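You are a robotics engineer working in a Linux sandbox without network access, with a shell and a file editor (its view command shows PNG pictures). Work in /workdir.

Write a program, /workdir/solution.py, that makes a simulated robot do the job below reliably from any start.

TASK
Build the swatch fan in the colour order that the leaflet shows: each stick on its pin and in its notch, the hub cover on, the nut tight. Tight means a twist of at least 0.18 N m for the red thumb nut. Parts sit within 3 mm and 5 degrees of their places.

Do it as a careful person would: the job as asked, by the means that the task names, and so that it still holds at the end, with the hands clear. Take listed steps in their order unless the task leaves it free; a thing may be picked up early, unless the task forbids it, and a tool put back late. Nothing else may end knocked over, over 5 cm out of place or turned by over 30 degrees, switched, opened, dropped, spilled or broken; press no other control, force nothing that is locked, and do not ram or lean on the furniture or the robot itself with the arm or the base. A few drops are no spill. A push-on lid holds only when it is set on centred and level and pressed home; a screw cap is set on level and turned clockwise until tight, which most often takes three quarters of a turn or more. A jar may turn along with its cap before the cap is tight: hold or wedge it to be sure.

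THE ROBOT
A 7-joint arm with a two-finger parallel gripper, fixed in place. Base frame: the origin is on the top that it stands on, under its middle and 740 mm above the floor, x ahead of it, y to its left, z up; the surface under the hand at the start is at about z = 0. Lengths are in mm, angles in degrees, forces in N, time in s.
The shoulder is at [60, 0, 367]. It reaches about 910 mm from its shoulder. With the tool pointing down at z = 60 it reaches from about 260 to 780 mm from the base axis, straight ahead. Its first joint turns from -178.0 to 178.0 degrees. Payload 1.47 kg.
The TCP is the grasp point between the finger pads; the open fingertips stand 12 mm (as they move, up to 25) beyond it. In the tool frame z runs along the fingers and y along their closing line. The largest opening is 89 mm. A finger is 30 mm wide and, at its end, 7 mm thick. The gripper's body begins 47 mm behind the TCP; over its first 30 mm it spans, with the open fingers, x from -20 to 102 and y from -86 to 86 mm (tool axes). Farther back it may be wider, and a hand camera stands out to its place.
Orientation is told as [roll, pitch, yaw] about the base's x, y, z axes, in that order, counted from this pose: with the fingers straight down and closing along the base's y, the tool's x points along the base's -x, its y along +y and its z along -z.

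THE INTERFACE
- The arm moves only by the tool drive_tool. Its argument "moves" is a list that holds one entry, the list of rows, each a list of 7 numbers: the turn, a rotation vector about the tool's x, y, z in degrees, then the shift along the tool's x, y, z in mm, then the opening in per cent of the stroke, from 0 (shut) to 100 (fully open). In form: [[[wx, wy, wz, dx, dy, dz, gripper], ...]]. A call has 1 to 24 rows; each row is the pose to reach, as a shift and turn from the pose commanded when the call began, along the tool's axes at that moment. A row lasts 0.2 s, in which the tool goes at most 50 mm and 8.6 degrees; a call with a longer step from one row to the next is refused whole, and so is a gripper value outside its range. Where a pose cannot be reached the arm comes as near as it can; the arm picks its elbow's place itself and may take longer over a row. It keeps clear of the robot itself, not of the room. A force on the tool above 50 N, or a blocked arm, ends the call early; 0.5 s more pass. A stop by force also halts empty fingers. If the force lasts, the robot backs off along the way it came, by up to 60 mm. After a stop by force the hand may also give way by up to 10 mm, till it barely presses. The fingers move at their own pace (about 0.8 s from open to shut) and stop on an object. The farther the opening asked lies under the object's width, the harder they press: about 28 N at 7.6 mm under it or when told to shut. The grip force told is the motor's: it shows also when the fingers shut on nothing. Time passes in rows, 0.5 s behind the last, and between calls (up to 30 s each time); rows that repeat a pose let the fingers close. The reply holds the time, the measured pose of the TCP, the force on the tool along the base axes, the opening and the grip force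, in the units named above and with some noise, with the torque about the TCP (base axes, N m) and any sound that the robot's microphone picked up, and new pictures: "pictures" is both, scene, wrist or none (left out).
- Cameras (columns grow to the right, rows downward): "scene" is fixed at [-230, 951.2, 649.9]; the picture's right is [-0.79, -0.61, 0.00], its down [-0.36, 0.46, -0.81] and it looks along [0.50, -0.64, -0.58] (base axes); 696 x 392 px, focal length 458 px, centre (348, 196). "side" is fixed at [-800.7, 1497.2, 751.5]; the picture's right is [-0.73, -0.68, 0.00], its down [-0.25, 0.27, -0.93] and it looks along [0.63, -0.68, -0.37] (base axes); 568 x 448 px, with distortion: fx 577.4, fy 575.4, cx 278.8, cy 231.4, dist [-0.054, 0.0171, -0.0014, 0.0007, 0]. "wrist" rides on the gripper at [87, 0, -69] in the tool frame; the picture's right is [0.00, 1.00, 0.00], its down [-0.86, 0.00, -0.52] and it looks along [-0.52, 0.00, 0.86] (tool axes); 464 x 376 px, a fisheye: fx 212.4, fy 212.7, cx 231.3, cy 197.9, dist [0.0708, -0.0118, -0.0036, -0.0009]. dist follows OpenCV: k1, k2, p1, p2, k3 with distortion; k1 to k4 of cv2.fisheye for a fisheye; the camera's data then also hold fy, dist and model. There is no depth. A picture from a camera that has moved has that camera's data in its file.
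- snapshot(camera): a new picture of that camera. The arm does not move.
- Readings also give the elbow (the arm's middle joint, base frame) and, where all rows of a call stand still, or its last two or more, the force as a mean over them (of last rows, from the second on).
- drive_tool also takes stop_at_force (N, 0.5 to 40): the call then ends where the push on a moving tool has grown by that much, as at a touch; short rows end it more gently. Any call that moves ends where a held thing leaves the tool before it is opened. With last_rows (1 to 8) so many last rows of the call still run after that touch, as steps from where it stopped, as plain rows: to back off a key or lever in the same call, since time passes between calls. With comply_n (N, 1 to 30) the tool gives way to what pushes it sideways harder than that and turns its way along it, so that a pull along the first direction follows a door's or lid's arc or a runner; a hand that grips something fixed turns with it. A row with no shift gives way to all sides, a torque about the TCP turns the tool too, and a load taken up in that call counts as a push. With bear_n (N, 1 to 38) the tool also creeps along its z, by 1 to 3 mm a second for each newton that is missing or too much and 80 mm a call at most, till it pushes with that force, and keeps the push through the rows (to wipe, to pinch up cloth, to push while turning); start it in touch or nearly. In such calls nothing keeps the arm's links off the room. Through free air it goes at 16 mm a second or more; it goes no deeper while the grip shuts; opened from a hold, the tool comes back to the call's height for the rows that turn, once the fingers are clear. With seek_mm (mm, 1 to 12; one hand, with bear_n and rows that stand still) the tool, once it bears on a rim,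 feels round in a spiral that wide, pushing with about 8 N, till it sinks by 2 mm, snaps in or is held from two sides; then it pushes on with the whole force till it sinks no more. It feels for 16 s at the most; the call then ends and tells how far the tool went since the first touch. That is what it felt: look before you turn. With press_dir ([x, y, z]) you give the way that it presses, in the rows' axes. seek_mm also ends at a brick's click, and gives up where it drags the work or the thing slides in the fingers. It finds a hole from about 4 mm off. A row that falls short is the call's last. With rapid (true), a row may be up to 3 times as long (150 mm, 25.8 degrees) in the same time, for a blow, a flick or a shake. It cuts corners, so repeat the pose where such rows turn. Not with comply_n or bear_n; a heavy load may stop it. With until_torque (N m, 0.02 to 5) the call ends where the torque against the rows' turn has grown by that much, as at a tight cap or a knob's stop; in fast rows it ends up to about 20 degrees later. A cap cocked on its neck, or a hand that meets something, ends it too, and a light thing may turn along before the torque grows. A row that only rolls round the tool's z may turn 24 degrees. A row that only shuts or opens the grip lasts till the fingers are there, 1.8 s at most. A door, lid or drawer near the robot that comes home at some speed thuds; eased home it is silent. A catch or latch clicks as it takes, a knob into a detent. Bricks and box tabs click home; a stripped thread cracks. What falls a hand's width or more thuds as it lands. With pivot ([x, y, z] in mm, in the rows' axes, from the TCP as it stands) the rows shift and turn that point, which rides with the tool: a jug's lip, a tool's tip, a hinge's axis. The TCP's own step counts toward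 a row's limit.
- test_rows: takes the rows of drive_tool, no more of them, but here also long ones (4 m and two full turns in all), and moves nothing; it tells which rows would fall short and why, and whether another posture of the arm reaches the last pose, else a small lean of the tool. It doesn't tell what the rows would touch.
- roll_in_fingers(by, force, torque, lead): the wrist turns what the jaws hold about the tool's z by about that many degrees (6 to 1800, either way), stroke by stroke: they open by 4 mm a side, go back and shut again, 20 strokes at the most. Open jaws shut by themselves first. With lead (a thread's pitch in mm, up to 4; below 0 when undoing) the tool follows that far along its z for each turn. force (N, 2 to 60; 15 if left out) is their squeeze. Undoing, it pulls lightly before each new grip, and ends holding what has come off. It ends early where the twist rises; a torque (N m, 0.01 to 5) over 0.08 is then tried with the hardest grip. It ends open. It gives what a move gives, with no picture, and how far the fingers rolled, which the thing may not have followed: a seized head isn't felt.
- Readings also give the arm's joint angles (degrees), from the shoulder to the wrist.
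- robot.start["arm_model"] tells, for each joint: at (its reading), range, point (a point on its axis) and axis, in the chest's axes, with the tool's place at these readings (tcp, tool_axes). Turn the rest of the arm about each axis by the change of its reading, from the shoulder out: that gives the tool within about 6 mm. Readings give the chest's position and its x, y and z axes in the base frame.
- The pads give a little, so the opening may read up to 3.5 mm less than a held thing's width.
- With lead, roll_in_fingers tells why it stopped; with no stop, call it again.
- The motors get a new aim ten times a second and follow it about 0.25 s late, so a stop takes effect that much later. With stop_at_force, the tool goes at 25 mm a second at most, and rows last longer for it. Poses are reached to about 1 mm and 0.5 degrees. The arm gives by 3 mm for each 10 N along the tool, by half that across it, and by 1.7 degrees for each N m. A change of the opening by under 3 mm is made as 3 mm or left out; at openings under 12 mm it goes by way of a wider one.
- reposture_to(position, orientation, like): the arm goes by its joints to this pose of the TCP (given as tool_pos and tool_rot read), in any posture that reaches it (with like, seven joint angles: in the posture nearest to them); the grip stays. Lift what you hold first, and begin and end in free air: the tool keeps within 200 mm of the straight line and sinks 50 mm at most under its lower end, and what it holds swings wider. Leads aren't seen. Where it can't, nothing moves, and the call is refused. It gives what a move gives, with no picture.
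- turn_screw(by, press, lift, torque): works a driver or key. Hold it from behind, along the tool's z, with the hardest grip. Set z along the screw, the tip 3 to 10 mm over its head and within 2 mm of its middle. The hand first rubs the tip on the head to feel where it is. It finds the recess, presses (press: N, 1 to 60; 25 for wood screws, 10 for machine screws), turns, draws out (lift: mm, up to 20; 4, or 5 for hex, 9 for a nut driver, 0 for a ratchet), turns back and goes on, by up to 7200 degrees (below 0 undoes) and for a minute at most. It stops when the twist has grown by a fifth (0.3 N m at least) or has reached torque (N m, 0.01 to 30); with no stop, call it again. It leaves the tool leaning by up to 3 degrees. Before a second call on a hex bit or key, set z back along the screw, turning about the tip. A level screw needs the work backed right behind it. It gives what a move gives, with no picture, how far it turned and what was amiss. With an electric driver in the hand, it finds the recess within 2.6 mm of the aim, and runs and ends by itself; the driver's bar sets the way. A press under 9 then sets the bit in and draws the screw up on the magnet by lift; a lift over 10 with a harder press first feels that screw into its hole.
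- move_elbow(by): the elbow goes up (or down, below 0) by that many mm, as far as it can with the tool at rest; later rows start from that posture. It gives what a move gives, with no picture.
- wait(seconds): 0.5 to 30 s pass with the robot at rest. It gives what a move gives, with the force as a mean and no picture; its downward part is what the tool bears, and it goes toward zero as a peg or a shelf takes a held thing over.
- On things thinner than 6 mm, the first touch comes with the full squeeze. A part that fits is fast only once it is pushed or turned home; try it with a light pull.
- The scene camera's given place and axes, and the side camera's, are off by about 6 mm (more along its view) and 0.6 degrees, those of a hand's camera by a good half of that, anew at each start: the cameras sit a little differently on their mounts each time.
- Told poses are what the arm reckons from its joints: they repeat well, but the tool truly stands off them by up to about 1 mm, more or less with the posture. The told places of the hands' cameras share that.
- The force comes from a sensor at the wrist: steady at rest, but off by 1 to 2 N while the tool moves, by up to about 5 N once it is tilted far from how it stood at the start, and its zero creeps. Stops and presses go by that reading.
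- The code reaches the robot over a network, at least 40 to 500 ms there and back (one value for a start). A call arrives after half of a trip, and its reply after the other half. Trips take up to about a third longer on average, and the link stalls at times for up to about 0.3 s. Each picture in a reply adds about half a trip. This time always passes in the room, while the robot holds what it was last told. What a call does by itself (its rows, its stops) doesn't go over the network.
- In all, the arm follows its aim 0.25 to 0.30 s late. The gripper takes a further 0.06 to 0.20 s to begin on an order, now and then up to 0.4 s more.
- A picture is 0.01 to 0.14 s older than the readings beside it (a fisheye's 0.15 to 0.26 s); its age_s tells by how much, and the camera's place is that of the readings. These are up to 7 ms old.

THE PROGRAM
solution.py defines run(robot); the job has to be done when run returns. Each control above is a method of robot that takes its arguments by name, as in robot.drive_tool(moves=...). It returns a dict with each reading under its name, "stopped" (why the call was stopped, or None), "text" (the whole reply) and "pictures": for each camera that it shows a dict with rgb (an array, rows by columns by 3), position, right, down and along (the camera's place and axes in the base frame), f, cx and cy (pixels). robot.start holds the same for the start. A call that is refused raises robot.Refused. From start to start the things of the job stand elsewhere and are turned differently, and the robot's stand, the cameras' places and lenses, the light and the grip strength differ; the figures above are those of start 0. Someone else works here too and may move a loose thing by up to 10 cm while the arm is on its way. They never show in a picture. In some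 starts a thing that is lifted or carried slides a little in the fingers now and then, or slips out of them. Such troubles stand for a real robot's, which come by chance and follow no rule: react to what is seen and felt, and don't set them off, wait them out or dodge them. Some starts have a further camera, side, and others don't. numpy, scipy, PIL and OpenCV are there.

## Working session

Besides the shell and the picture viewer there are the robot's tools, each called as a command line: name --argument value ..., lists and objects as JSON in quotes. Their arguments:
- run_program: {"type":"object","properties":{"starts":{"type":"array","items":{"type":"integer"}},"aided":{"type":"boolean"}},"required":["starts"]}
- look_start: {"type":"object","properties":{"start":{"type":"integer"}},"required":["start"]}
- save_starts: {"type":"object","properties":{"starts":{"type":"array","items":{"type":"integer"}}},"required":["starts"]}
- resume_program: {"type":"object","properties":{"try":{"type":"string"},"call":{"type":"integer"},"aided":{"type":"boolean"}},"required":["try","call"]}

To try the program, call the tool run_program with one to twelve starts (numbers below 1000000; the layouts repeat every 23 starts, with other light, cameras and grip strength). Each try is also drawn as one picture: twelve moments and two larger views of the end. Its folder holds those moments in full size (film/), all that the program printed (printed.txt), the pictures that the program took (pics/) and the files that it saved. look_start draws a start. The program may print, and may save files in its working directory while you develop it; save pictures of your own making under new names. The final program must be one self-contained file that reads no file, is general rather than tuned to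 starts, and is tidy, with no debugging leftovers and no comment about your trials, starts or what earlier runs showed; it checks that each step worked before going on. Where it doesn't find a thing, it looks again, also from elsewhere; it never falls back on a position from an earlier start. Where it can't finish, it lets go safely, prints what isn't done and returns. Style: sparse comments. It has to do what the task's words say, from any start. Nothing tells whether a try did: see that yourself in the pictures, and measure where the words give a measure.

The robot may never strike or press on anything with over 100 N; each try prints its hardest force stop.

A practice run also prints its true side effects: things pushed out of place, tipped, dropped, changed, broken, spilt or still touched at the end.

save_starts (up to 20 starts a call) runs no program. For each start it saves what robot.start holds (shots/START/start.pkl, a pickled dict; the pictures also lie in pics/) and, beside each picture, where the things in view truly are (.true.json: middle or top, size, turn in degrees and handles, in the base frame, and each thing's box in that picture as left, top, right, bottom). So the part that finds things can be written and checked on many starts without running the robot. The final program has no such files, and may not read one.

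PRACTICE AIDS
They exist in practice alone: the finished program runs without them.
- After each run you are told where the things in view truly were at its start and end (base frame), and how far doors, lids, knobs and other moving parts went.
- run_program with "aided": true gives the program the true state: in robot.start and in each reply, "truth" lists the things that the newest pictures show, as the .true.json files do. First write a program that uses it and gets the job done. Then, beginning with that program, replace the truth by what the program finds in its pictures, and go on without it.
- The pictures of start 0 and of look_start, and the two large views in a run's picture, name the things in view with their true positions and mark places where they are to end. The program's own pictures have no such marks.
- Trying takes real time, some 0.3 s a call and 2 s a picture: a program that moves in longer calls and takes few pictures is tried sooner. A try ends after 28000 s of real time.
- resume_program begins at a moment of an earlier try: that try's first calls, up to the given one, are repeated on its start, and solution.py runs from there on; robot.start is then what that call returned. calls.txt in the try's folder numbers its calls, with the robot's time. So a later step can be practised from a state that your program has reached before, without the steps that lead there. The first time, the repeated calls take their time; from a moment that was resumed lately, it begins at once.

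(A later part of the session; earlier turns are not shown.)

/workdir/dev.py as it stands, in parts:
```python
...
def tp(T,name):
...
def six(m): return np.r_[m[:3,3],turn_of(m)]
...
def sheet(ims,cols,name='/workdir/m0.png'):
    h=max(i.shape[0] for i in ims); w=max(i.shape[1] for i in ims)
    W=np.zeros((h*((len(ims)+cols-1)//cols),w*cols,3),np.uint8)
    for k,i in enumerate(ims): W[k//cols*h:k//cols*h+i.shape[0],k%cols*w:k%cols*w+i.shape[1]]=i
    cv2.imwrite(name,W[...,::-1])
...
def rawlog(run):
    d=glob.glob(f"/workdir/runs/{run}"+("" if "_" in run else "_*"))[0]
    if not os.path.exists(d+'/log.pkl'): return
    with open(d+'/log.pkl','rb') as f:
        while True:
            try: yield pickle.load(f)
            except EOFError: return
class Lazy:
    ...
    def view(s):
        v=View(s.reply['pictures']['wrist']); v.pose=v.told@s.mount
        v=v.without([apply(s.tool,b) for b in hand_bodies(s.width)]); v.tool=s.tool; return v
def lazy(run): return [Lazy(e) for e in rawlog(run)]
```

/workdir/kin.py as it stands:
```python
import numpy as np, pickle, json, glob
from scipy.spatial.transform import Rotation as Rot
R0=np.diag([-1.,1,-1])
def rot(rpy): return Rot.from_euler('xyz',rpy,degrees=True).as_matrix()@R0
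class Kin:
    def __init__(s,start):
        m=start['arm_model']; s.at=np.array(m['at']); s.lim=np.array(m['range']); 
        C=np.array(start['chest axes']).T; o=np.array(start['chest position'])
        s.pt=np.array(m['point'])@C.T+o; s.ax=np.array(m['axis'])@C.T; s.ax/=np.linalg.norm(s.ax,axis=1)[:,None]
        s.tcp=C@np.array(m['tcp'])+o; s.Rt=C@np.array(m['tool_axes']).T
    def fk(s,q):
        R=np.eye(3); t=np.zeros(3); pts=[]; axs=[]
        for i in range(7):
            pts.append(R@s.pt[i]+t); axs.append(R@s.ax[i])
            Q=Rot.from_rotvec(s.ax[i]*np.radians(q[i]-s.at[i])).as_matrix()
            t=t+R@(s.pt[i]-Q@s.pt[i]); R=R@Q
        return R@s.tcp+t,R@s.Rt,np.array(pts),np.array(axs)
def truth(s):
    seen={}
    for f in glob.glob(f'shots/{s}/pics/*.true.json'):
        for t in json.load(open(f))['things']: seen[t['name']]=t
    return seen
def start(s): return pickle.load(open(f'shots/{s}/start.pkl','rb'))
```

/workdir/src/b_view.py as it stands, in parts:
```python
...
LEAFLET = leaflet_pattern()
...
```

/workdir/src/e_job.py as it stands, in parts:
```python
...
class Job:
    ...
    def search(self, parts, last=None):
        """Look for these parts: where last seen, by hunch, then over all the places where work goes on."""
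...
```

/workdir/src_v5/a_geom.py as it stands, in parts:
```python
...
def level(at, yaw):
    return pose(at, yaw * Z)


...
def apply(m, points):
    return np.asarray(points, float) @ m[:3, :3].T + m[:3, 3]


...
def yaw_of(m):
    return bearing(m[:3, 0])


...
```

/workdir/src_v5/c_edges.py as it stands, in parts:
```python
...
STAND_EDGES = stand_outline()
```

run_program --starts '[29,8,32,33,34,35,36,38,39,40,44,53]' --aided true

```text
start 29: the program ran to its end; ended at 100 s after 46 calls; force stops 0; side effects: none; picture: runs/026_start29/film.png
truly, at the start (base frame, mm): swatch stand middle [432.0, 114.0, 27.0], turned -139.0 degrees; blue swatch stick middle [740.0, 290.0, 17.0], turned -53.0 degrees; red swatch stick middle [713.0, 269.0, 17.0], turned -53.0 degrees; black swatch stick middle [686.0, 248.0, 17.0], turned -53.0 degrees; yellow swatch stick middle [659.0, 228.0, 17.0], turned -53.0 degrees; pink swatch stick middle [632.0, 207.0, 17.0], turned -53.0 degrees; hub cover middle [614.0, 342.0, 12.0], turned -143.0 degrees; green swatch stick middle [353.0, -90.0, 17.0], turned -43.0 degrees; brown swatch stick middle [330.0, -115.0, 17.0], turned -43.0 degrees; orange swatch stick middle [306.0, -140.0, 17.0], turned -43.0 degrees; purple swatch stick middle [283.0, -165.0, 17.0], turned -43.0 degrees; teal swatch stick middle [260.0, -189.0, 17.0], turned -43.0 degrees; red thumb nut middle [241.0, -38.0, 11.0], turned 70.0 degrees; swatch fan leaflet middle [601.0, -189.0, 133.0], turned -136.0 degrees; grey swatch tray middle [275.0, -110.0, 9.0], turned -133.0 degrees
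truly, at the end (base frame, mm): swatch stand middle [432.0, 114.0, 27.0], turned -139.0 degrees; blue swatch stick middle [740.0, 290.0, 17.0], turned -53.0 degrees; red swatch stick middle [713.0, 269.0, 17.0], turned -53.0 degrees; black swatch stick middle [686.0, 248.0, 17.0], turned -53.0 degrees; yellow swatch stick middle [659.0, 228.0, 17.0], turned -53.0 degrees; pink swatch stick middle [632.0, 207.0, 17.0], turned -53.0 degrees; hub cover middle [614.0, 342.0, 12.0], turned -143.0 degrees; green swatch stick middle [353.0, -90.0, 17.0], turned -43.0 degrees; brown swatch stick middle [330.0, -115.0, 17.0], turned -43.0 degrees; orange swatch stick middle [306.0, -140.0, 17.0], turned -43.0 degrees; purple swatch stick middle [283.0, -165.0, 17.0], turned -43.0 degrees; teal swatch stick middle [260.0, -189.0, 17.0], turned -43.0 degrees; red thumb nut middle [241.0, -38.0, 11.0], turned 70.0 degrees
!! t=99.8 read_leaflet: the leaflet was not found
Stopped because the leaflet was not found. Not done: the red stick is not in place; the orange stick is not in place; the yellow stick is not in place; the green stick is not in place; the teal stick is not in place; the blue stick is not in place; the purple stick is not in place; the pink stick is not in place; the brown stick is not in place; the black stick is not in place; the hub cover is not in place; the thumb nut is not in place; the nut is not tight.

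start 8: the program ran to its end; ended at 509 s after 275 calls; force stops 0; side effects: none; picture: runs/026_start8/film.png
truly, at the start (base frame, mm): swatch stand middle [174.0, 369.0, 27.0], turned 11.0 degrees; blue swatch stick middle [338.0, 673.0, 17.0], turned -3.0 degrees; red swatch stick middle [336.0, 639.0, 17.0], turned -3.0 degrees; black swatch stick middle [334.0, 605.0, 17.0], turned -3.0 degrees; yellow swatch stick middle [332.0, 571.0, 17.0], turned -3.0 degrees; pink swatch stick middle [330.0, 537.0, 17.0], turned -3.0 degrees; hub cover middle [216.0, 612.0, 12.0], turned -93.0 degrees; green swatch stick middle [315.0, 163.0, 17.0], turned 6.0 degrees; brown swatch stick middle [318.0, 130.0, 17.0], turned 6.0 degrees; orange swatch stick middle [321.0, 96.0, 17.0], turned 6.0 degrees; purple swatch stick middle [325.0, 62.0, 17.0], turned 6.0 degrees; teal swatch stick middle [328.0, 28.0, 17.0], turned 6.0 degrees; red thumb nut middle [218.0, 129.0, 11.0], turned -24.0 degrees; white swatch tray middle [291.0, 607.0, 9.0], turned -93.0 degrees
truly, at the end (base frame, mm): swatch stand middle [174.0, 369.0, 27.0], turned 11.0 degrees; blue swatch stick middle [177.0, 436.0, 25.0], turned 92.0 degrees; red swatch stick middle [79.0, 331.0, 25.0], turned -178.0 degrees; black swatch stick middle [275.0, 369.0, 25.0], turned 20.0 degrees; yellow swatch stick middle [97.0, 392.0, 25.0], turned 146.0 degrees; pink swatch stick middle [236.0, 419.0, 25.0], turned 56.0 degrees; hub cover middle [180.0, 335.0, 34.0], turned 101.0 degrees; green swatch stick middle [117.0, 414.0, 25.0], turned 128.0 degrees; brown swatch stick middle [260.0, 398.0, 25.0], turned 38.0 degrees; orange swatch stick middle [83.0, 362.0, 25.0],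 turned 164.0 degrees; purple swatch stick middle [208.0, 432.0, 25.0], turned 74.0 degrees; teal swatch stick middle [145.0, 430.0, 25.0], turned 110.0 degrees; red thumb nut middle [180.0, 335.0, 55.0], turned -94.0 degrees; grey swatch tray middle [278.0, 92.0, 9.0], turned -84.0 degrees; white swatch tray middle [291.0, 607.0, 9.0], turned -93.0 degrees; swatch fan leaflet middle [561.0, 175.0, 133.0], turned -84.0 degrees
truly, parts that move: pink mailer front wall turns from 90 (shut) to 0 (open) degrees: 0 at the start, 0 to 0 on the way, 0 at the end
!! t=493.3 tighten: quick end
The fan is built and the nut is tight.

start 32: the program ran to its end; ended at 514 s after 280 calls; force stops 0; side effects: none; picture: runs/026_start32/film.png
truly, at the start (base frame, mm): swatch stand middle [416.0, 145.0, 27.0], turned -40.0 degrees; blue swatch stick middle [748.0, 283.0, 17.0], turned -52.0 degrees; red swatch stick middle [721.0, 262.0, 17.0], turned -52.0 degrees; black swatch stick middle [695.0, 241.0, 17.0], turned -52.0 degrees; yellow swatch stick middle [668.0, 220.0, 17.0], turned -52.0 degrees; pink swatch stick middle [641.0, 199.0, 17.0], turned -52.0 degrees; hub cover middle [622.0, 334.0, 12.0], turned -142.0 degrees; green swatch stick middle [350.0, -87.0, 17.0], turned -32.0 degrees; brown swatch stick middle [332.0, -116.0, 17.0], turned -32.0 degrees; orange swatch stick middle [314.0, -145.0, 17.0], turned -32.0 degrees; purple swatch stick middle [296.0, -173.0, 17.0], turned -32.0 degrees; teal swatch stick middle [278.0, -202.0, 17.0], turned -32.0 degrees; red thumb nut middle [214.0, -82.0, 11.0], turned -122.0 degrees; grey swatch tray middle [277.0, -121.0, 9.0], turned -122.0 degrees
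truly, at the end (base frame, mm): swatch stand middle [416.0, 144.0, 27.0], turned -39.0 degrees; blue swatch stick middle [469.0, 185.0, 25.0], turned 42.0 degrees; red swatch stick middle [326.0, 193.0, 25.0], turned 132.0 degrees; black swatch stick middle [481.0, 67.0, 25.0], turned -30.0 degrees; yellow swatch stick middle [384.0, 219.0, 25.0], turned 96.0 degrees; pink swatch stick middle [495.0, 128.0, 25.0], turned 6.0 degrees; hub cover middle [394.0, 118.0, 34.0], turned 39.0 degrees; green swatch stick middle [415.0, 217.0, 25.0], turned 78.0 degrees; brown swatch stick middle [493.0, 97.0, 25.0], turned -12.0 degrees; orange swatch stick middle [353.0, 210.0, 25.0], turned 114.0 degrees; purple swatch stick middle [487.0, 159.0, 25.0], turned 24.0 degrees; teal swatch stick middle [445.0, 206.0, 25.0], turned 60.0 degrees; red thumb nut middle [394.0, 118.0, 55.0], turned -176.0 degrees; grey swatch tray middle [277.0, -121.0, 9.0], turned -122.0 degrees; white swatch tray middle [668.0, 275.0, 9.0], turned -142.0 degrees; swatch fan leaflet middle [582.0, -224.0, 133.0], turned -134.0 degrees
!! t=498.6 tighten: quick end
The fan is built and the nut is tight.

start 33: the program ran to its end; ended at 568 s after 287 calls; force stops 0; side effects: none; picture: runs/026_start33/film.png
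truly, at the start (base frame, mm): swatch stand middle [269.0, 335.0, 27.0], turned -159.0 degrees; blue swatch stick middle [316.0, 684.0, 17.0], turned 7.0 degrees; red swatch stick middle [321.0, 651.0, 17.0], turned 7.0 degrees; black swatch stick middle [325.0, 617.0, 17.0], turned 7.0 degrees; yellow swatch stick middle [329.0, 583.0, 17.0], turned 7.0 degrees; pink swatch stick middle [334.0, 550.0, 17.0], turned 7.0 degrees; hub cover middle [208.0, 602.0, 12.0], turned -83.0 degrees; green swatch stick middle [333.0, 156.0, 17.0], turned 0.0 degrees; brown swatch stick middle [333.0, 122.0, 17.0], turned 0.0 degrees; orange swatch stick middle [333.0, 88.0, 17.0], turned 0.0 degrees; purple swatch stick middle [333.0, 54.0, 17.0], turned 0.0 degrees; teal swatch stick middle [333.0, 20.0, 17.0], turned 0.0 degrees; red thumb nut middle [210.0, 35.0, 11.0], turned 28.0 degrees
truly, at the end (base frame, mm): swatch stand middle [270.0, 334.0, 27.0], turned -158.0 degrees; blue swatch stick middle [280.0, 267.0, 25.0], turned -77.0 degrees; red swatch stick middle [355.0, 389.0, 25.0], turned 13.0 degrees; black swatch stick middle [170.0, 313.0, 25.0], turned -149.0 degrees; yellow swatch stick middle [350.0, 327.0, 25.0], turned -23.0 degrees; pink swatch stick middle [218.0, 272.0, 25.0], turned -113.0 degrees; hub cover middle [256.0, 365.0, 34.0], turned -68.0 degrees; green swatch stick middle [334.0, 300.0, 25.0], turned -41.0 degrees; brown swatch stick middle [191.0, 289.0, 25.0], turned -131.0 degrees; orange swatch stick middle [358.0, 357.0, 25.0], turned -5.0 degrees; purple swatch stick middle [249.0, 265.0, 25.0], turned -94.0 degrees; teal swatch stick middle [309.0, 279.0, 25.0], turned -59.0 degrees; red thumb nut middle [257.0, 366.0, 55.0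], turned -24.0 degrees; white swatch tray middle [282.0, 611.0, 9.0], turned -83.0 degrees; grey swatch tray middle [290.0, 88.0, 9.0], turned -90.0 degrees; swatch fan leaflet middle [574.0, 181.0, 133.0], turned -88.0 degrees
!! t=550.0 tighten: quick end
The fan is built and the nut is tight.

start 34: the program ran to its end; ended at 524 s after 274 calls; force stops 0; side effects: none; picture: runs/026_start34/film.png
truly, at the start (base frame, mm): swatch stand middle [399.0, -319.0, 27.0], turned 178.0 degrees; blue swatch stick middle [734.0, -316.0, 17.0], turned -90.0 degrees; red swatch stick middle [700.0, -316.0, 17.0], turned -90.0 degrees; black swatch stick middle [666.0, -316.0, 17.0], turned -90.0 degrees; yellow swatch stick middle [632.0, -316.0, 17.0], turned -90.0 degrees; pink swatch stick middle [598.0, -316.0, 17.0], turned -90.0 degrees; hub cover middle [667.0, -198.0, 12.0], turned 180.0 degrees; green swatch stick middle [194.0, -327.0, 17.0], turned -90.0 degrees; brown swatch stick middle [160.0, -326.0, 17.0], turned -90.0 degrees; orange swatch stick middle [126.0, -326.0, 17.0], turned -90.0 degrees; purple swatch stick middle [92.0, -326.0, 17.0], turned -90.0 degrees; teal swatch stick middle [58.0, -326.0, 17.0], turned -90.0 degrees; red thumb nut middle [70.0, -205.0, 11.0], turned 168.0 degrees; white swatch tray middle [667.0, -273.0, 9.0], turned 180.0 degrees
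truly, at the end (base frame, mm): swatch stand middle [399.0, -319.0, 27.0], turned 179.0 degrees; blue swatch stick middle [382.0, -384.0, 25.0], turned -100.0 degrees; red swatch stick middle [500.0, -302.0, 25.0], turned -10.0 degrees; black swatch stick middle [300.0, -298.0, 25.0], turned -173.0 degrees; yellow swatch stick middle [470.0, -357.0, 25.0], turned -46.0 degrees; pink swatch stick middle [327.0, -355.0, 25.0], turned -136.0 degrees; hub cover middle [400.0, -285.0, 34.0], turned -92.0 degrees; green swatch stick middle [444.0, -375.0, 25.0], turned -64.0 degrees; brown swatch stick middle [309.0, -329.0, 25.0], turned -154.0 degrees; orange swatch stick middle [489.0, -332.0, 25.0], turned -28.0 degrees; purple swatch stick middle [352.0, -374.0, 25.0], turned -118.0 degrees; teal swatch stick middle [414.0, -385.0, 25.0], turned -82.0 degrees; red thumb nut middle [400.0, -284.0, 55.0], turned 115.0 degrees; swatch fan leaflet middle [225.0, -551.0, 133.0], turned 173.0 degrees; white swatch tray middle [667.0, -273.0, 9.0], turned 180.0 degrees; grey swatch tray middle [126.0, -283.0, 9.0], turned 180.0 degrees
!! t=507.6 tighten: quick end
The fan is built and the nut is tight.

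start 35: the program ran to its end; ended at 519 s after 279 calls; force stops 0; side effects: none; picture: runs/026_start35/film.png
truly, at the start (base frame, mm): swatch stand middle [231.0, 359.0, 27.0], turned -85.0 degrees; blue swatch stick middle [335.0, 691.0, 17.0], turned 3.0 degrees; red swatch stick middle [336.0, 657.0, 17.0], turned 3.0 degrees; black swatch stick middle [338.0, 624.0, 17.0], turned 3.0 degrees; yellow swatch stick middle [340.0, 590.0, 17.0], turned 3.0 degrees; pink swatch stick middle [341.0, 556.0, 17.0], turned 3.0 degrees; hub cover middle [220.0, 618.0, 12.0], turned -87.0 degrees; green swatch stick middle [337.0, 145.0, 17.0], turned -10.0 degrees; brown swatch stick middle [331.0, 112.0, 17.0], turned -10.0 degrees; orange swatch stick middle [325.0, 78.0, 17.0], turned -10.0 degrees; purple swatch stick middle [319.0, 45.0, 17.0], turned -10.0 degrees; teal swatch stick middle [312.0, 11.0, 17.0], turned -10.0 degrees; red thumb nut middle [238.0, 143.0, 11.0], turned -5.0 degrees; grey swatch tray middle [282.0, 86.0, 9.0], turned -100.0 degrees; swatch fan leaflet middle [575.0, 215.0, 133.0], turned -91.0 degrees; white swatch tray middle [295.0, 621.0, 9.0], turned -87.0 degrees
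truly, at the end (base frame, mm): swatch stand middle [231.0, 359.0, 27.0], turned -85.0 degrees; blue swatch stick middle [297.0, 350.0, 25.0], turned -4.0 degrees; red swatch stick middle [203.0, 457.0, 25.0], turned 86.0 degrees; black swatch stick middle [221.0, 258.0, 25.0], turned -76.0 degrees; yellow swatch stick middle [261.0, 434.0, 25.0], turned 50.0 degrees; pink swatch stick middle [274.0, 291.0, 25.0], turned -40.0 degrees; hub cover middle [196.0, 356.0, 34.0], turned 4.0 degrees; green swatch stick middle [282.0, 410.0, 25.0], turned 32.0 degrees; brown swatch stick middle [251.0, 270.0, 25.0], turned -58.0 degrees; orange swatch stick middle [233.0, 450.0, 25.0], turned 68.0 degrees; purple swatch stick middle [291.0, 319.0, 25.0], turned -22.0 degrees; teal swatch stick middle [295.0, 381.0, 25.0], turned 14.0 degrees; red thumb nut middle [196.0, 356.0, 55.0], turned -105.0 degrees; white swatch tray middle [295.0, 621.0, 9.0], turned -87.0 degrees; grey swatch tray middle [282.0, 86.0, 9.0], turned -100.0 degrees; swatch fan leaflet middle [575.0, 215.0, 133.0], turned -91.0 degrees
!! t=501.9 tighten: quick end
The fan is built and the nut is tight.

start 36: the program ran to its end; ended at 539 s after 274 calls; force stops 0; side effects: none; picture: runs/026_start36/film.png
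truly, at the start (base frame, mm): swatch stand middle [343.0, -249.0, 27.0], turned -94.0 degrees; blue swatch stick middle [697.0, -328.0, 17.0], turned -89.0 degrees; red swatch stick middle [663.0, -329.0, 17.0], turned -89.0 degrees; black swatch stick middle [629.0, -330.0, 17.0], turned -89.0 degrees; yellow swatch stick middle [595.0, -330.0, 17.0], turned -89.0 degrees; pink swatch stick middle [561.0, -331.0, 17.0], turned -89.0 degrees; hub cover middle [626.0, -211.0, 12.0], turned -179.0 degrees; green swatch stick middle [143.0, -303.0, 17.0], turned -74.0 degrees; brown swatch stick middle [111.0, -313.0, 17.0], turned -74.0 degrees; orange swatch stick middle [78.0, -323.0, 17.0], turned -74.0 degrees; purple swatch stick middle [46.0, -332.0, 17.0], turned -74.0 degrees; teal swatch stick middle [13.0, -342.0, 17.0], turned -74.0 degrees; red thumb nut middle [5.0, -231.0, 11.0], turned 31.0 degrees
truly, at the end (base frame, mm): swatch stand middle [343.0, -248.0, 27.0], turned -94.0 degrees; blue swatch stick middle [407.0, -268.0, 25.0], turned -13.0 degrees; red swatch stick middle [331.0, -147.0, 25.0], turned 77.0 degrees; black swatch stick middle [317.0, -346.0, 25.0], turned -85.0 degrees; yellow swatch stick middle [385.0, -180.0, 25.0], turned 40.0 degrees; pink swatch stick middle [375.0, -322.0, 25.0], turned -49.0 degrees; hub cover middle [307.0, -246.0, 34.0], turned -3.0 degrees; green swatch stick middle [401.0, -207.0, 25.0], turned 23.0 degrees; brown swatch stick middle [348.0, -339.0, 25.0], turned -67.0 degrees; orange swatch stick middle [360.0, -159.0, 25.0], turned 59.0 degrees; purple swatch stick middle [395.0, -298.0, 25.0], turned -31.0 degrees; teal swatch stick middle [409.0, -237.0, 25.0], turned 5.0 degrees; red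 thumb nut middle [308.0, -246.0, 55.0], turned -11.0 degrees; swatch fan leaflet middle [282.0, -549.0, 133.0], turned -179.0 degrees; grey swatch tray middle [66.0, -281.0, 9.0], turned -164.0 degrees; white swatch tray middle [628.0, -286.0, 9.0], turned -179.0 degrees
!! t=522.9 tighten: quick end
The fan is built and the nut is tight.

start 38: the program ran to its end; ended at 481 s after 276 calls; force stops 0; side effects: none; picture: runs/026_start38/film.png
truly, at the start (base frame, mm): swatch stand middle [231.0, 351.0, 27.0], turned -95.0 degrees; blue swatch stick middle [330.0, 693.0, 17.0], turned 1.0 degrees; red swatch stick middle [331.0, 659.0, 17.0], turned 1.0 degrees; black swatch stick middle [332.0, 625.0, 17.0], turned 1.0 degrees; yellow swatch stick middle [332.0, 591.0, 17.0], turned 1.0 degrees; pink swatch stick middle [333.0, 557.0, 17.0], turned 1.0 degrees; hub cover middle [213.0, 623.0, 12.0], turned -89.0 degrees; green swatch stick middle [313.0, 153.0, 17.0], turned -1.0 degrees; brown swatch stick middle [312.0, 119.0, 17.0], turned -1.0 degrees; orange swatch stick middle [312.0, 85.0, 17.0], turned -1.0 degrees; purple swatch stick middle [312.0, 51.0, 17.0], turned -1.0 degrees; teal swatch stick middle [311.0, 17.0, 17.0], turned -1.0 degrees; red thumb nut middle [196.0, 139.0, 11.0], turned -110.0 degrees; grey swatch tray middle [269.0, 85.0, 9.0], turned -91.0 degrees; white swatch tray middle [288.0, 625.0, 9.0], turned -89.0 degrees
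truly, at the end (base frame, mm): swatch stand middle [230.0, 351.0, 27.0], turned -95.0 degrees; blue swatch stick middle [294.0, 329.0, 25.0], turned -14.0 degrees; red swatch stick middle [220.0, 453.0, 25.0], turned 76.0 degrees; black swatch stick middle [203.0, 253.0, 25.0], turned -86.0 degrees; yellow swatch stick middle [274.0, 419.0, 25.0], turned 40.0 degrees; pink swatch stick middle [260.0, 276.0, 25.0], turned -50.0 degrees; hub cover middle [196.0, 354.0, 34.0], turned -4.0 degrees; green swatch stick middle [290.0, 392.0, 25.0], turned 22.0 degrees; brown swatch stick middle [233.0, 260.0, 25.0], turned -69.0 degrees; orange swatch stick middle [249.0, 440.0, 25.0], turned 58.0 degrees; purple swatch stick middle [282.0, 300.0, 25.0], turned -33.0 degrees; teal swatch stick middle [296.0, 362.0, 25.0], turned 4.0 degrees; red thumb nut middle [196.0, 354.0, 55.0], turned 173.0 degrees; grey swatch tray middle [269.0, 85.0, 9.0], turned -91.0 degrees; white swatch tray middle [288.0, 624.0, 9.0], turned -89.0 degrees; swatch fan leaflet middle [568.0, 178.0, 133.0], turned -93.0 degrees
!! t=465.4 tighten: quick end
The fan is built and the nut is tight.

start 39: the program ran to its end; ended at 559 s after 275 calls; force stops 0; side effects: none; picture: runs/026_start39/film.png
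truly, at the start (base frame, mm): swatch stand middle [226.0, 401.0, 27.0], turned -86.0 degrees; blue swatch stick middle [311.0, 738.0, 17.0], turned 8.0 degrees; red swatch stick middle [316.0, 705.0, 17.0], turned 8.0 degrees; black swatch stick middle [320.0, 671.0, 17.0], turned 8.0 degrees; yellow swatch stick middle [325.0, 637.0, 17.0], turned 8.0 degrees; pink swatch stick middle [329.0, 604.0, 17.0], turned 8.0 degrees; hub cover middle [203.0, 656.0, 12.0], turned -82.0 degrees; green swatch stick middle [332.0, 213.0, 17.0], turned 1.0 degrees; brown swatch stick middle [333.0, 179.0, 17.0], turned 1.0 degrees; orange swatch stick middle [333.0, 145.0, 17.0], turned 1.0 degrees; purple swatch stick middle [334.0, 111.0, 17.0], turned 1.0 degrees; teal swatch stick middle [334.0, 77.0, 17.0], turned 1.0 degrees; red thumb nut middle [204.0, 100.0, 11.0], turned 86.0 degrees; swatch fan leaflet middle [559.0, 247.0, 133.0], turned -88.0 degrees; grey swatch tray middle [290.0, 144.0, 9.0], turned -89.0 degrees
truly, at the end (base frame, mm): swatch stand middle [225.0, 400.0, 27.0], turned -86.0 degrees; blue swatch stick middle [292.0, 390.0, 25.0], turned -5.0 degrees; red swatch stick middle [199.0, 499.0, 25.0], turned 85.0 degrees; black swatch stick middle [213.0, 299.0, 25.0], turned -77.0 degrees; yellow swatch stick middle [256.0, 475.0, 25.0], turned 49.0 degrees; pink swatch stick middle [268.0, 332.0, 25.0], turned -41.0 degrees; hub cover middle [191.0, 397.0, 34.0], turned 4.0 degrees; green swatch stick middle [277.0, 451.0, 25.0], turned 31.0 degrees; brown swatch stick middle [244.0, 312.0, 25.0], turned -59.0 degrees; orange swatch stick middle [229.0, 492.0, 25.0], turned 67.0 degrees; purple swatch stick middle [284.0, 359.0, 25.0],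 turned -23.0 degrees; teal swatch stick middle [289.0, 421.0, 25.0], turned 13.0 degrees; red thumb nut middle [191.0, 398.0, 55.0], turned 21.0 degrees; grey swatch tray middle [290.0, 144.0, 9.0], turned -89.0 degrees; white swatch tray middle [278.0, 665.0, 9.0], turned -82.0 degrees; swatch fan leaflet middle [559.0, 247.0, 133.0], turned -88.0 degrees
truly, parts that move: pink mailer right outer wall turns from 90 (shut) to 0 (open) degrees: -0 at the start, -0 to -0 on the way, -0 at the end
!! t=541.8 tighten: quick end
The fan is built and the nut is tight.

start 40: the program ran to its end; ended at 512 s after 286 calls; force stops 0; side effects: none; picture: runs/026_start40/film.png
truly, at the start (base frame, mm): swatch stand middle [442.0, 55.0, 27.0], turned 142.0 degrees; blue swatch stick middle [700.0, 257.0, 17.0], turned -49.0 degrees; red swatch stick middle [675.0, 234.0, 17.0], turned -49.0 degrees; black swatch stick middle [649.0, 212.0, 17.0], turned -49.0 degrees; yellow swatch stick middle [623.0, 190.0, 17.0], turned -49.0 degrees; pink swatch stick middle [597.0, 168.0, 17.0], turned -49.0 degrees; hub cover middle [572.0, 302.0, 12.0], turned -139.0 degrees; green swatch stick middle [341.0, -117.0, 17.0], turned -54.0 degrees; brown swatch stick middle [314.0, -137.0, 17.0], turned -54.0 degrees; orange swatch stick middle [286.0, -157.0, 17.0], turned -54.0 degrees; purple swatch stick middle [259.0, -177.0, 17.0], turned -54.0 degrees; teal swatch stick middle [231.0, -196.0, 17.0], turned -54.0 degrees; red thumb nut middle [173.0, -118.0, 11.0], turned -67.0 degrees
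truly, at the end (base frame, mm): swatch stand middle [442.0, 54.0, 27.0], turned 142.0 degrees; blue swatch stick middle [389.0, 12.0, 25.0], turned -137.0 degrees; red swatch stick middle [532.0, 7.0, 25.0], turned -47.0 degrees; black swatch stick middle [374.0, 130.0, 25.0], turned 151.0 degrees; yellow swatch stick middle [476.0, -19.0, 25.0], turned -83.0 degrees; pink swatch stick middle [362.0, 69.0, 25.0], turned -173.0 degrees; hub cover middle [463.0, 82.0, 34.0], turned -127.0 degrees; green swatch stick middle [444.0, -18.0, 25.0], turned -101.0 degrees; brown swatch stick middle [363.0, 100.0, 25.0], turned 169.0 degrees; orange swatch stick middle [506.0, -10.0, 25.0], turned -65.0 degrees; purple swatch stick middle [371.0, 38.0, 25.0], turned -155.0 degrees; teal swatch stick middle [414.0, -8.0, 25.0], turned -119.0 degrees; red thumb nut middle [463.0, 81.0, 55.0], turned -166.0 degrees; white swatch tray middle [620.0, 245.0, 9.0], turned -139.0 degrees; swatch fan leaflet middle [565.0, -223.0, 133.0], turned -141.0 degrees; grey swatch tray middle [261.0, -121.0, 9.0], turned -144.0 degrees
!! t=270.9 install: the blue stick would not go down
!! t=495.1 tighten: quick end
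The fan is built and the nut is tight.

start 44: the program ran to its end; ended at 493 s after 272 calls; force stops 0; side effects: none; picture: runs/026_start44/film.png
truly, at the start (base frame, mm): swatch stand middle [214.0, 405.0, 27.0], turned -97.0 degrees; blue swatch stick middle [327.0, 735.0, 17.0], turned -6.0 degrees; red swatch stick middle [324.0, 701.0, 17.0], turned -6.0 degrees; black swatch stick middle [320.0, 667.0, 17.0], turned -6.0 degrees; yellow swatch stick middle [317.0, 633.0, 17.0], turned -6.0 degrees; pink swatch stick middle [313.0, 599.0, 17.0], turned -6.0 degrees; hub cover middle [203.0, 679.0, 12.0], turned -96.0 degrees; green swatch stick middle [319.0, 209.0, 17.0], turned 1.0 degrees; brown swatch stick middle [320.0, 175.0, 17.0], turned 1.0 degrees; orange swatch stick middle [321.0, 141.0, 17.0], turned 1.0 degrees; purple swatch stick middle [321.0, 107.0, 17.0], turned 1.0 degrees; teal swatch stick middle [322.0, 73.0, 17.0], turned 1.0 degrees; red thumb nut middle [221.0, 206.0, 11.0], turned 129.0 degrees; swatch fan leaflet middle [563.0, 301.0, 133.0], turned -85.0 degrees; grey swatch tray middle [277.0, 140.0, 9.0], turned -89.0 degrees
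truly, at the end (base frame, mm): swatch stand middle [213.0, 405.0, 27.0], turned -97.0 degrees; blue swatch stick middle [277.0, 382.0, 25.0], turned -16.0 degrees; red swatch stick middle [207.0, 506.0, 25.0], turned 74.0 degrees; black swatch stick middle [182.0, 308.0, 25.0], turned -88.0 degrees; yellow swatch stick middle [259.0, 472.0, 25.0], turned 38.0 degrees; pink swatch stick middle [241.0, 329.0, 25.0], turned -53.0 degrees; hub cover middle [179.0, 410.0, 34.0], turned -21.0 degrees; green swatch stick middle [274.0, 444.0, 25.0], turned 20.0 degrees; brown swatch stick middle [214.0, 314.0, 25.0], turned -70.0 degrees; orange swatch stick middle [236.0, 494.0, 25.0], turned 56.0 degrees; purple swatch stick middle [263.0, 352.0, 25.0], turned -34.0 degrees; teal swatch stick middle [280.0, 412.0, 25.0], turned 2.0 degrees; red thumb nut middle [179.0, 409.0, 55.0], turned 36.0 degrees; white swatch tray middle [277.0, 671.0, 9.0], turned -96.0 degrees; grey swatch tray middle [277.0, 140.0, 9.0], turned -89.0 degrees; swatch fan leaflet middle [563.0, 301.0, 133.0], turned -85.0 degrees
!! t=476.2 tighten: quick end
The fan is built and the nut is tight.

start 53: the program ran to its end; ended at 575 s after 279 calls; force stops 0; side effects: none; picture: runs/026_start53/film.png
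truly, at the start (base frame, mm): swatch stand middle [473.0, 153.0, 27.0], turned 147.0 degrees; blue swatch stick middle [747.0, 357.0, 17.0], turned -41.0 degrees; red swatch stick middle [724.0, 332.0, 17.0], turned -41.0 degrees; black swatch stick middle [702.0, 306.0, 17.0], turned -41.0 degrees; yellow swatch stick middle [679.0, 281.0, 17.0], turned -41.0 degrees; pink swatch stick middle [657.0, 255.0, 17.0], turned -41.0 degrees; hub cover middle [613.0, 385.0, 12.0], turned -131.0 degrees; green swatch stick middle [366.0, 6.0, 17.0], turned -46.0 degrees; brown swatch stick middle [341.0, -18.0, 17.0], turned -46.0 degrees; orange swatch stick middle [317.0, -42.0, 17.0], turned -46.0 degrees; purple swatch stick middle [293.0, -66.0, 17.0], turned -46.0 degrees; teal swatch stick middle [269.0, -89.0, 17.0], turned -46.0 degrees; red thumb nut middle [264.0, 84.0, 11.0], turned 113.0 degrees; swatch fan leaflet middle [595.0, -151.0, 133.0], turned -137.0 degrees; grey swatch tray middle [287.0, -11.0, 9.0], turned -136.0 degrees
truly, at the end (base frame, mm): swatch stand middle [472.0, 151.0, 27.0], turned 146.0 degrees; blue swatch stick middle [422.0, 106.0, 25.0], turned -134.0 degrees; red swatch stick middle [565.0, 111.0, 25.0], turned -43.0 degrees; black swatch stick middle [399.0, 222.0, 25.0], turned 155.0 degrees; yellow swatch stick middle [511.0, 81.0, 25.0], turned -79.0 degrees; pink swatch stick middle [392.0, 160.0, 25.0], turned -169.0 degrees; hub cover middle [491.0, 180.0, 34.0], turned -129.0 degrees; green swatch stick middle [479.0, 80.0, 25.0], turned -97.0 degrees; brown swatch stick middle [391.0, 192.0, 25.0], turned 173.0 degrees; orange swatch stick middle [541.0, 92.0, 25.0], turned -61.0 degrees; purple swatch stick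 middle [403.0, 130.0, 25.0], turned -151.0 degrees; teal swatch stick middle [448.0, 89.0, 25.0], turned -115.0 degrees; red thumb nut middle [491.0, 180.0, 55.0], turned 13.0 degrees; white swatch tray middle [669.0, 335.0, 9.0], turned -131.0 degrees; grey swatch tray middle [287.0, -11.0, 9.0], turned -136.0 degrees; swatch fan leaflet middle [595.0, -151.0, 133.0], turned -137.0 degrees
!! t=556.5 tighten: quick end
The fan is built and the nut is tight.
```

```bash
cd /workdir; cat runs/026_start29/trace.txt | cut -c1-200 | head -50; grep -h coax runs/026*/trace.txt | cut -c15- | awk '{print $2,$3,$4,$5,$6,$7}' | tr '\n' ';'; python - <<'E'
from dev import *
L=lazy('026_start29')
ims=[l.reply['pictures']['wrist']['rgb'] for l in L][:12]
sheet([np.asarray(i) for i in ims],4)
E
```

```text
  11.2 c7 p-1 travel [417.0, 149.0, 321.0] lean 0 [23, -15, 0, 134, 0, 61, -120]
  12.2 c8 p0 spot_stand [409.3, 139.9, -13.8, -0.1, 0.4, -139.1] 0.96
  15.4 c9 p0 travel [409.0, 140.0, 320.0] lean 0 [20, -17, 2, 136, 1, 62, -1]
  19.7 c11 p1 travel [410.0, 140.0, 320.0] lean 0 [21, -17, 0, 136, 0, 61, 120]
  28.8 c13 p2 travel [464.0, -206.0, 320.0] lean 0 [-15, -3, -12, 121, 0, 62, -161]
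  37.2 c15 p3 travel [555.0, 307.0, 320.0] lean 0 [32, 22, 0, 89, 0, 69, 153]
  40.7 c17 p4 travel [431.0, 78.0, 320.0] lean 0 [11, -17, 1, 136, 0, 61, 154]
  51.5 c19 p5 travel [567.0, -121.0, 320.0] lean 0 [-15, 10, 2, 105, 0, 64, -153]
  60.8 c22 p6 travel [272.0, 315.0, 320.0] lean 0 [57, -17, 0, 135, 0, 61, 155]
  69.3 c25 p7 travel [383.0, -201.0, 320.0] lean 0 [-32, -17, 0, 135, 0, 61, 155]
  79.5 c28 p8 travel [-6.0, 374.0, 320.0] lean 0 [97, -16, 3, 135, 1, 62, 155]
  91.8 c32 p9 travel [152.0, -369.0, 320.0] lean 0 [-75, -17, -1, 135, 0, 61, 155]
  98.8 c34 p10 travel [-130.0, -329.0, 320.0] lean 0 [-118, -17, -2, 135, -1, 62, 155]
  99.8 c35 p11 !! read_leaflet Trouble the leaflet was not found [-130.0, -329.2, 320.4, 0.1, 0.1, -94.8] [-117.7, -16.6, -2.1, 135.2, -0.7, 61.5, 155.4] []
coax 1.4 -> -0.1 push ;coax 1.6 -> -0.7 push ;1.4 -> -0.5 push  ;coax 2.1 -> -0.4 seek ;coax 2.8 -> -0.0 push ;coax 3.0 -> -0.3 seek ;coax 2.4 -> -0.2 seek ;coax 4.7 -> -1.6 seek ;coax 1.1 -> -0.7 push ;coax 4.4 -> 0.8 seek ;coax 2.6 -> -0.1 push ;coax 3.1 -> -0.1 push ;coax 2.2 -> -0.7 seek ;coax 1.5 -> -0.3 push ;coax 2.2 -> -0.2 push ;coax 6.2 -> 0.3 seek ;1.7 -> -0.9 push  ;2.1 -> -0.6 push  ;coax 1.1 -> -0.6 push ;coax 1.3 -> -0.8 push ;coax 1.9 -> -0.9 seek ;0.7 -> 0.3 seek  ;2.2 -> -0.5 push  ;coax 2.6 -> 3.2 seek ;coax 2.5 -> 0.3 push ;coax 4.3 -> -1.1 push ;coax 2.7 -> 0.1 seek ;coax 3.1 -> 0.2 push ;1.8 -> -1.0 seek  ;2.4 -> -0.1 push  ;coax 2.9 -> 0.2 seek ;coax 1.2 -> 1.1 seek ;coax 2.9 -> 0.1 seek ;2.9 -> -0.3 push  ;coax 4.6 -> -1.6 seek ;
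```

View /workdir/m0.png

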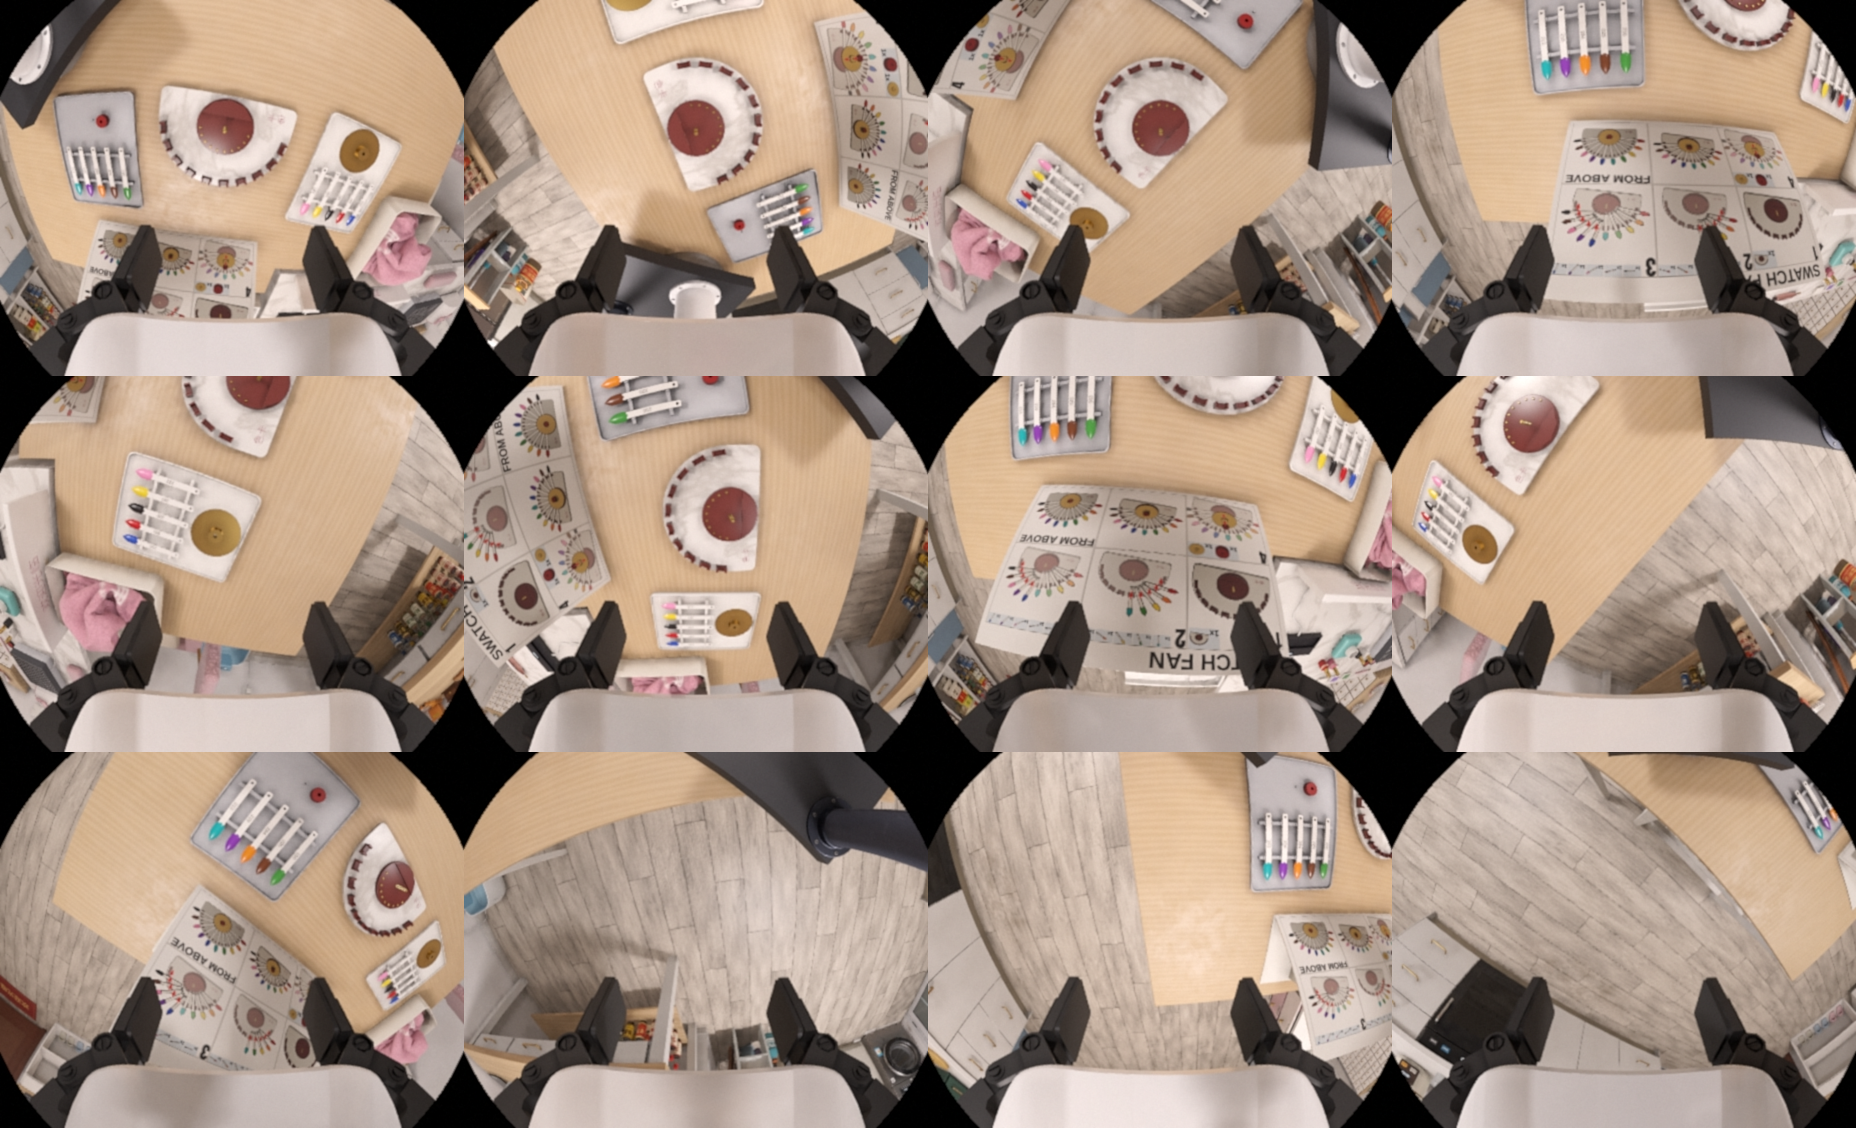

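```bash
cd /workdir && grep -h "mount" runs/02[4-6]*/trace.txt | sed 's/.*mount//' | tr '\n' ' '; cat > t23.py <<'E'
from dev import *
for d in ['runs/026_start29']+sorted(glob.glob('runs/02[46]_start*')):
    run=d[5:]; L=[]
    for i,e in enumerate(rawlog(run)):
        if i>5: break
        L.append(Lazy(e))
    if len(L)<5: continue
    ts=tp(L[0].truth,'swatch stand'); views=[l.view() for l in L]
    if ts is None: continue
    s0=STAND_EDGES.fit(views[:1],ts,(5,5,6,.6,.6,3),reaches=(12,9,6,4,3,2,2)).place
    fit=STAND_EDGES.fit(views[:3],level((*s0[:2,3],0),yaw_of(s0)),(10, 10, 0.7, 0.15, 0.15, 5),reaches=(12, 9, 6, 4, 3, 2, 2), mount=(4, 4, 4, 0.5, 0.5, 0.5))
    tl=[tp(l.truth,'swatch fan leaflet') for l in L if 'swatch fan leaflet' in l.truth][0]
    out=[]
    for v in views[3:5]:
        for shift in (np.eye(4),fit.shift):
            v.pose=v.told@shift
            r=LEAFLET.search(v,0,apply(tl,LEAFLET.eye),150)[:1]
            out.append(round(r[0][0],2) if r else None)
    print(run,'z %.1f'%s0[2,3],'share %.2f'%fit.share,six(fit.shift),out)
E
python t23.py
```

```text
 [-2.2, -1.4, 0.7, -0.0, 0.1, 0.1]  [2.7, -2.6, -1.5, -0.3, 0.1, -0.0]  [1.9, 3.1, -2.9, -0.4, -0.0, -0.0]  [0.4, -2.4, 7.3, -0.1, 0.1, 0.0]  [-0.5, 1.5, 4.9, -0.2, -0.2, -0.1]  [1.0, -1.4, 1.9, -0.0, 0.3, 0.2]  [2.1, 0.6, -4.4, -0.2, 0.4, 0.2]  [1.1, 2.9, 8.2, 0.1, 0.1, 0.1]  [-0.8, -0.4, -1.9, -0.2, 0.2, 0.1]  [0.9, 3.7, -0.2, 0.2, 0.3, 0.1]  [1.6, 0.8, 0.2, -0.1, -0.1, -0.1]  [0.5, 0.7, 1.3, -0.2, -0.1, -0.1]  [0.5, 0.7, 0.1, 0.3, 0.1, 0.0]  [2.2, 2.6, 2.0, 0.0, -0.1, -0.1]  [-0.6, 1.0, 2.4, -0.1, 0.1, 0.1]  [-1.5, -1.1, 0.1, -0.3, -0.0, 0.0]  [2.6, 2.5, 5.8, 0.3, 0.1, 0.0]  [1.3, -0.8, -4.6, -0.1, 0.2, 0.1]  [2.5, 2.0, 3.0, -0.2, -0.0, -0.1]  [1.2, 1.2, 2.7, -0.2, 0.3, 0.1]  [0.8, 1.2,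 -2.7, 0.0, 0.4, 0.2]  [2.0, 0.8, 0.3, -0.1, -0.1, -0.2] 026_start29 z -13.8 share 0.98 [  0.55   4.64 -12.46  -0.31  -0.14  -0.06] [0.78, 0.91, None, None]
024_start11 z 1.6 share 0.96 [-2.18 -0.23  0.99  0.14  0.09  0.12] [0.93, 0.93, 0.94, 0.94]
024_start14 z 0.0 share 0.99 [ 2.5  -1.58 -0.69 -0.07  0.12 -0.02] [0.93, 0.93, 0.93, 0.94]
024_start18 z -3.7 share 0.95 [ 1.94  3.79 -2.22 -0.27  0.02 -0.02] [0.91, 0.92, 0.93, 0.94]
024_start19 z 7.9 share 0.96 [ 0.73 -1.97  7.81 -0.04  0.04 -0.01] [0.91, 0.92, 0.86, 0.92]
024_start20 z 3.5 share 0.94 [-0.41  2.51  5.38 -0.08 -0.17 -0.06] [0.93, 0.93, 0.92, 0.93]
024_start22 z 3.2 share 0.97 [2.44 0.17 2.71 0.17 0.21 0.03] [0.94, 0.94, 0.94, 0.94]
024_start28 z -4.2 share 0.98 [ 2.01  1.82 -3.48 -0.    0.44  0.2 ] [0.92, 0.93, 0.91, 0.92]
024_start30 z 6.2 share 0.98 [0.94 2.52 8.53 0.09 0.16 0.1 ] [0.91, 0.92, 0.89, 0.93]
024_start31 z -1.4 share 0.97 [-0.78  0.28 -1.3  -0.08  0.23  0.17] [0.93, 0.93, 0.94, 0.94]
024_start4 z -1.2 share 0.97 [1.08 3.72 0.38 0.27 0.33 0.15] [0.9, 0.91, 0.91, 0.92]
024_start8 z -0.1 share 0.96 [ 1.57  1.17  1.03 -0.05 -0.07 -0.07] [0.93, 0.93, 0.94, 0.94]
026_start29 z -13.8 share 0.98 [  0.55   4.64 -12.46  -0.31  -0.14  -0.06] [0.78, 0.91, None, None]
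026_start32 z 0.8 share 0.97 [-0.04  0.88  1.89 -0.18 -0.05 -0.05] [0.91, 0.91, 0.91, 0.91]
026_start33 z 0.4 share 0.96 [ 0.91  1.64  0.5   0.45  0.05 -0.01] [0.92, 0.92, 0.93, 0.93]
026_start34 z 1.2 share 0.95 [ 1.93  3.    2.41  0.06 -0.1  -0.11] [0.92, 0.92, 0.93, 0.93]
026_start35 z 2.1 share 0.96 [ 0.26  1.64  2.9  -0.03  0.06  0.08] [0.92, 0.92, 0.93, 0.93]
026_start36 z 0.4 share 0.97 [-1.74 -0.42  0.58 -0.24  0.03  0.06] [0.92, 0.92, 0.94, 0.94]
026_start38 z 4.5 share 0.96 [2.54 2.44 6.17 0.28 0.16 0.01] [0.91, 0.92, 0.9, 0.92]
026_start39 z -3.4 share 0.96 [ 1.84 -0.14 -4.29 -0.    0.17  0.07] [0.92, 0.93, 0.93, 0.93]
026_start40 z 1.7 share 0.95 [ 2.11  1.83  3.25 -0.2   0.05 -0.04] [0.93, 0.93, 0.93, 0.93]
026_start44 z 2.1 share 0.96 [ 1.61  2.27  3.45 -0.13  0.26  0.11] [0.92, 0.92, 0.93, 0.93]
026_start53 z -2.6 share 0.96 [ 1.11  1.98 -2.1   0.13  0.37  0.21] [0.91, 0.92, 0.92, 0.93]
026_start8 z -0.1 share 0.96 [ 1.41  1.62  0.98  0.01 -0.06 -0.07] [0.93, 0.93, 0.94, 0.94]
```

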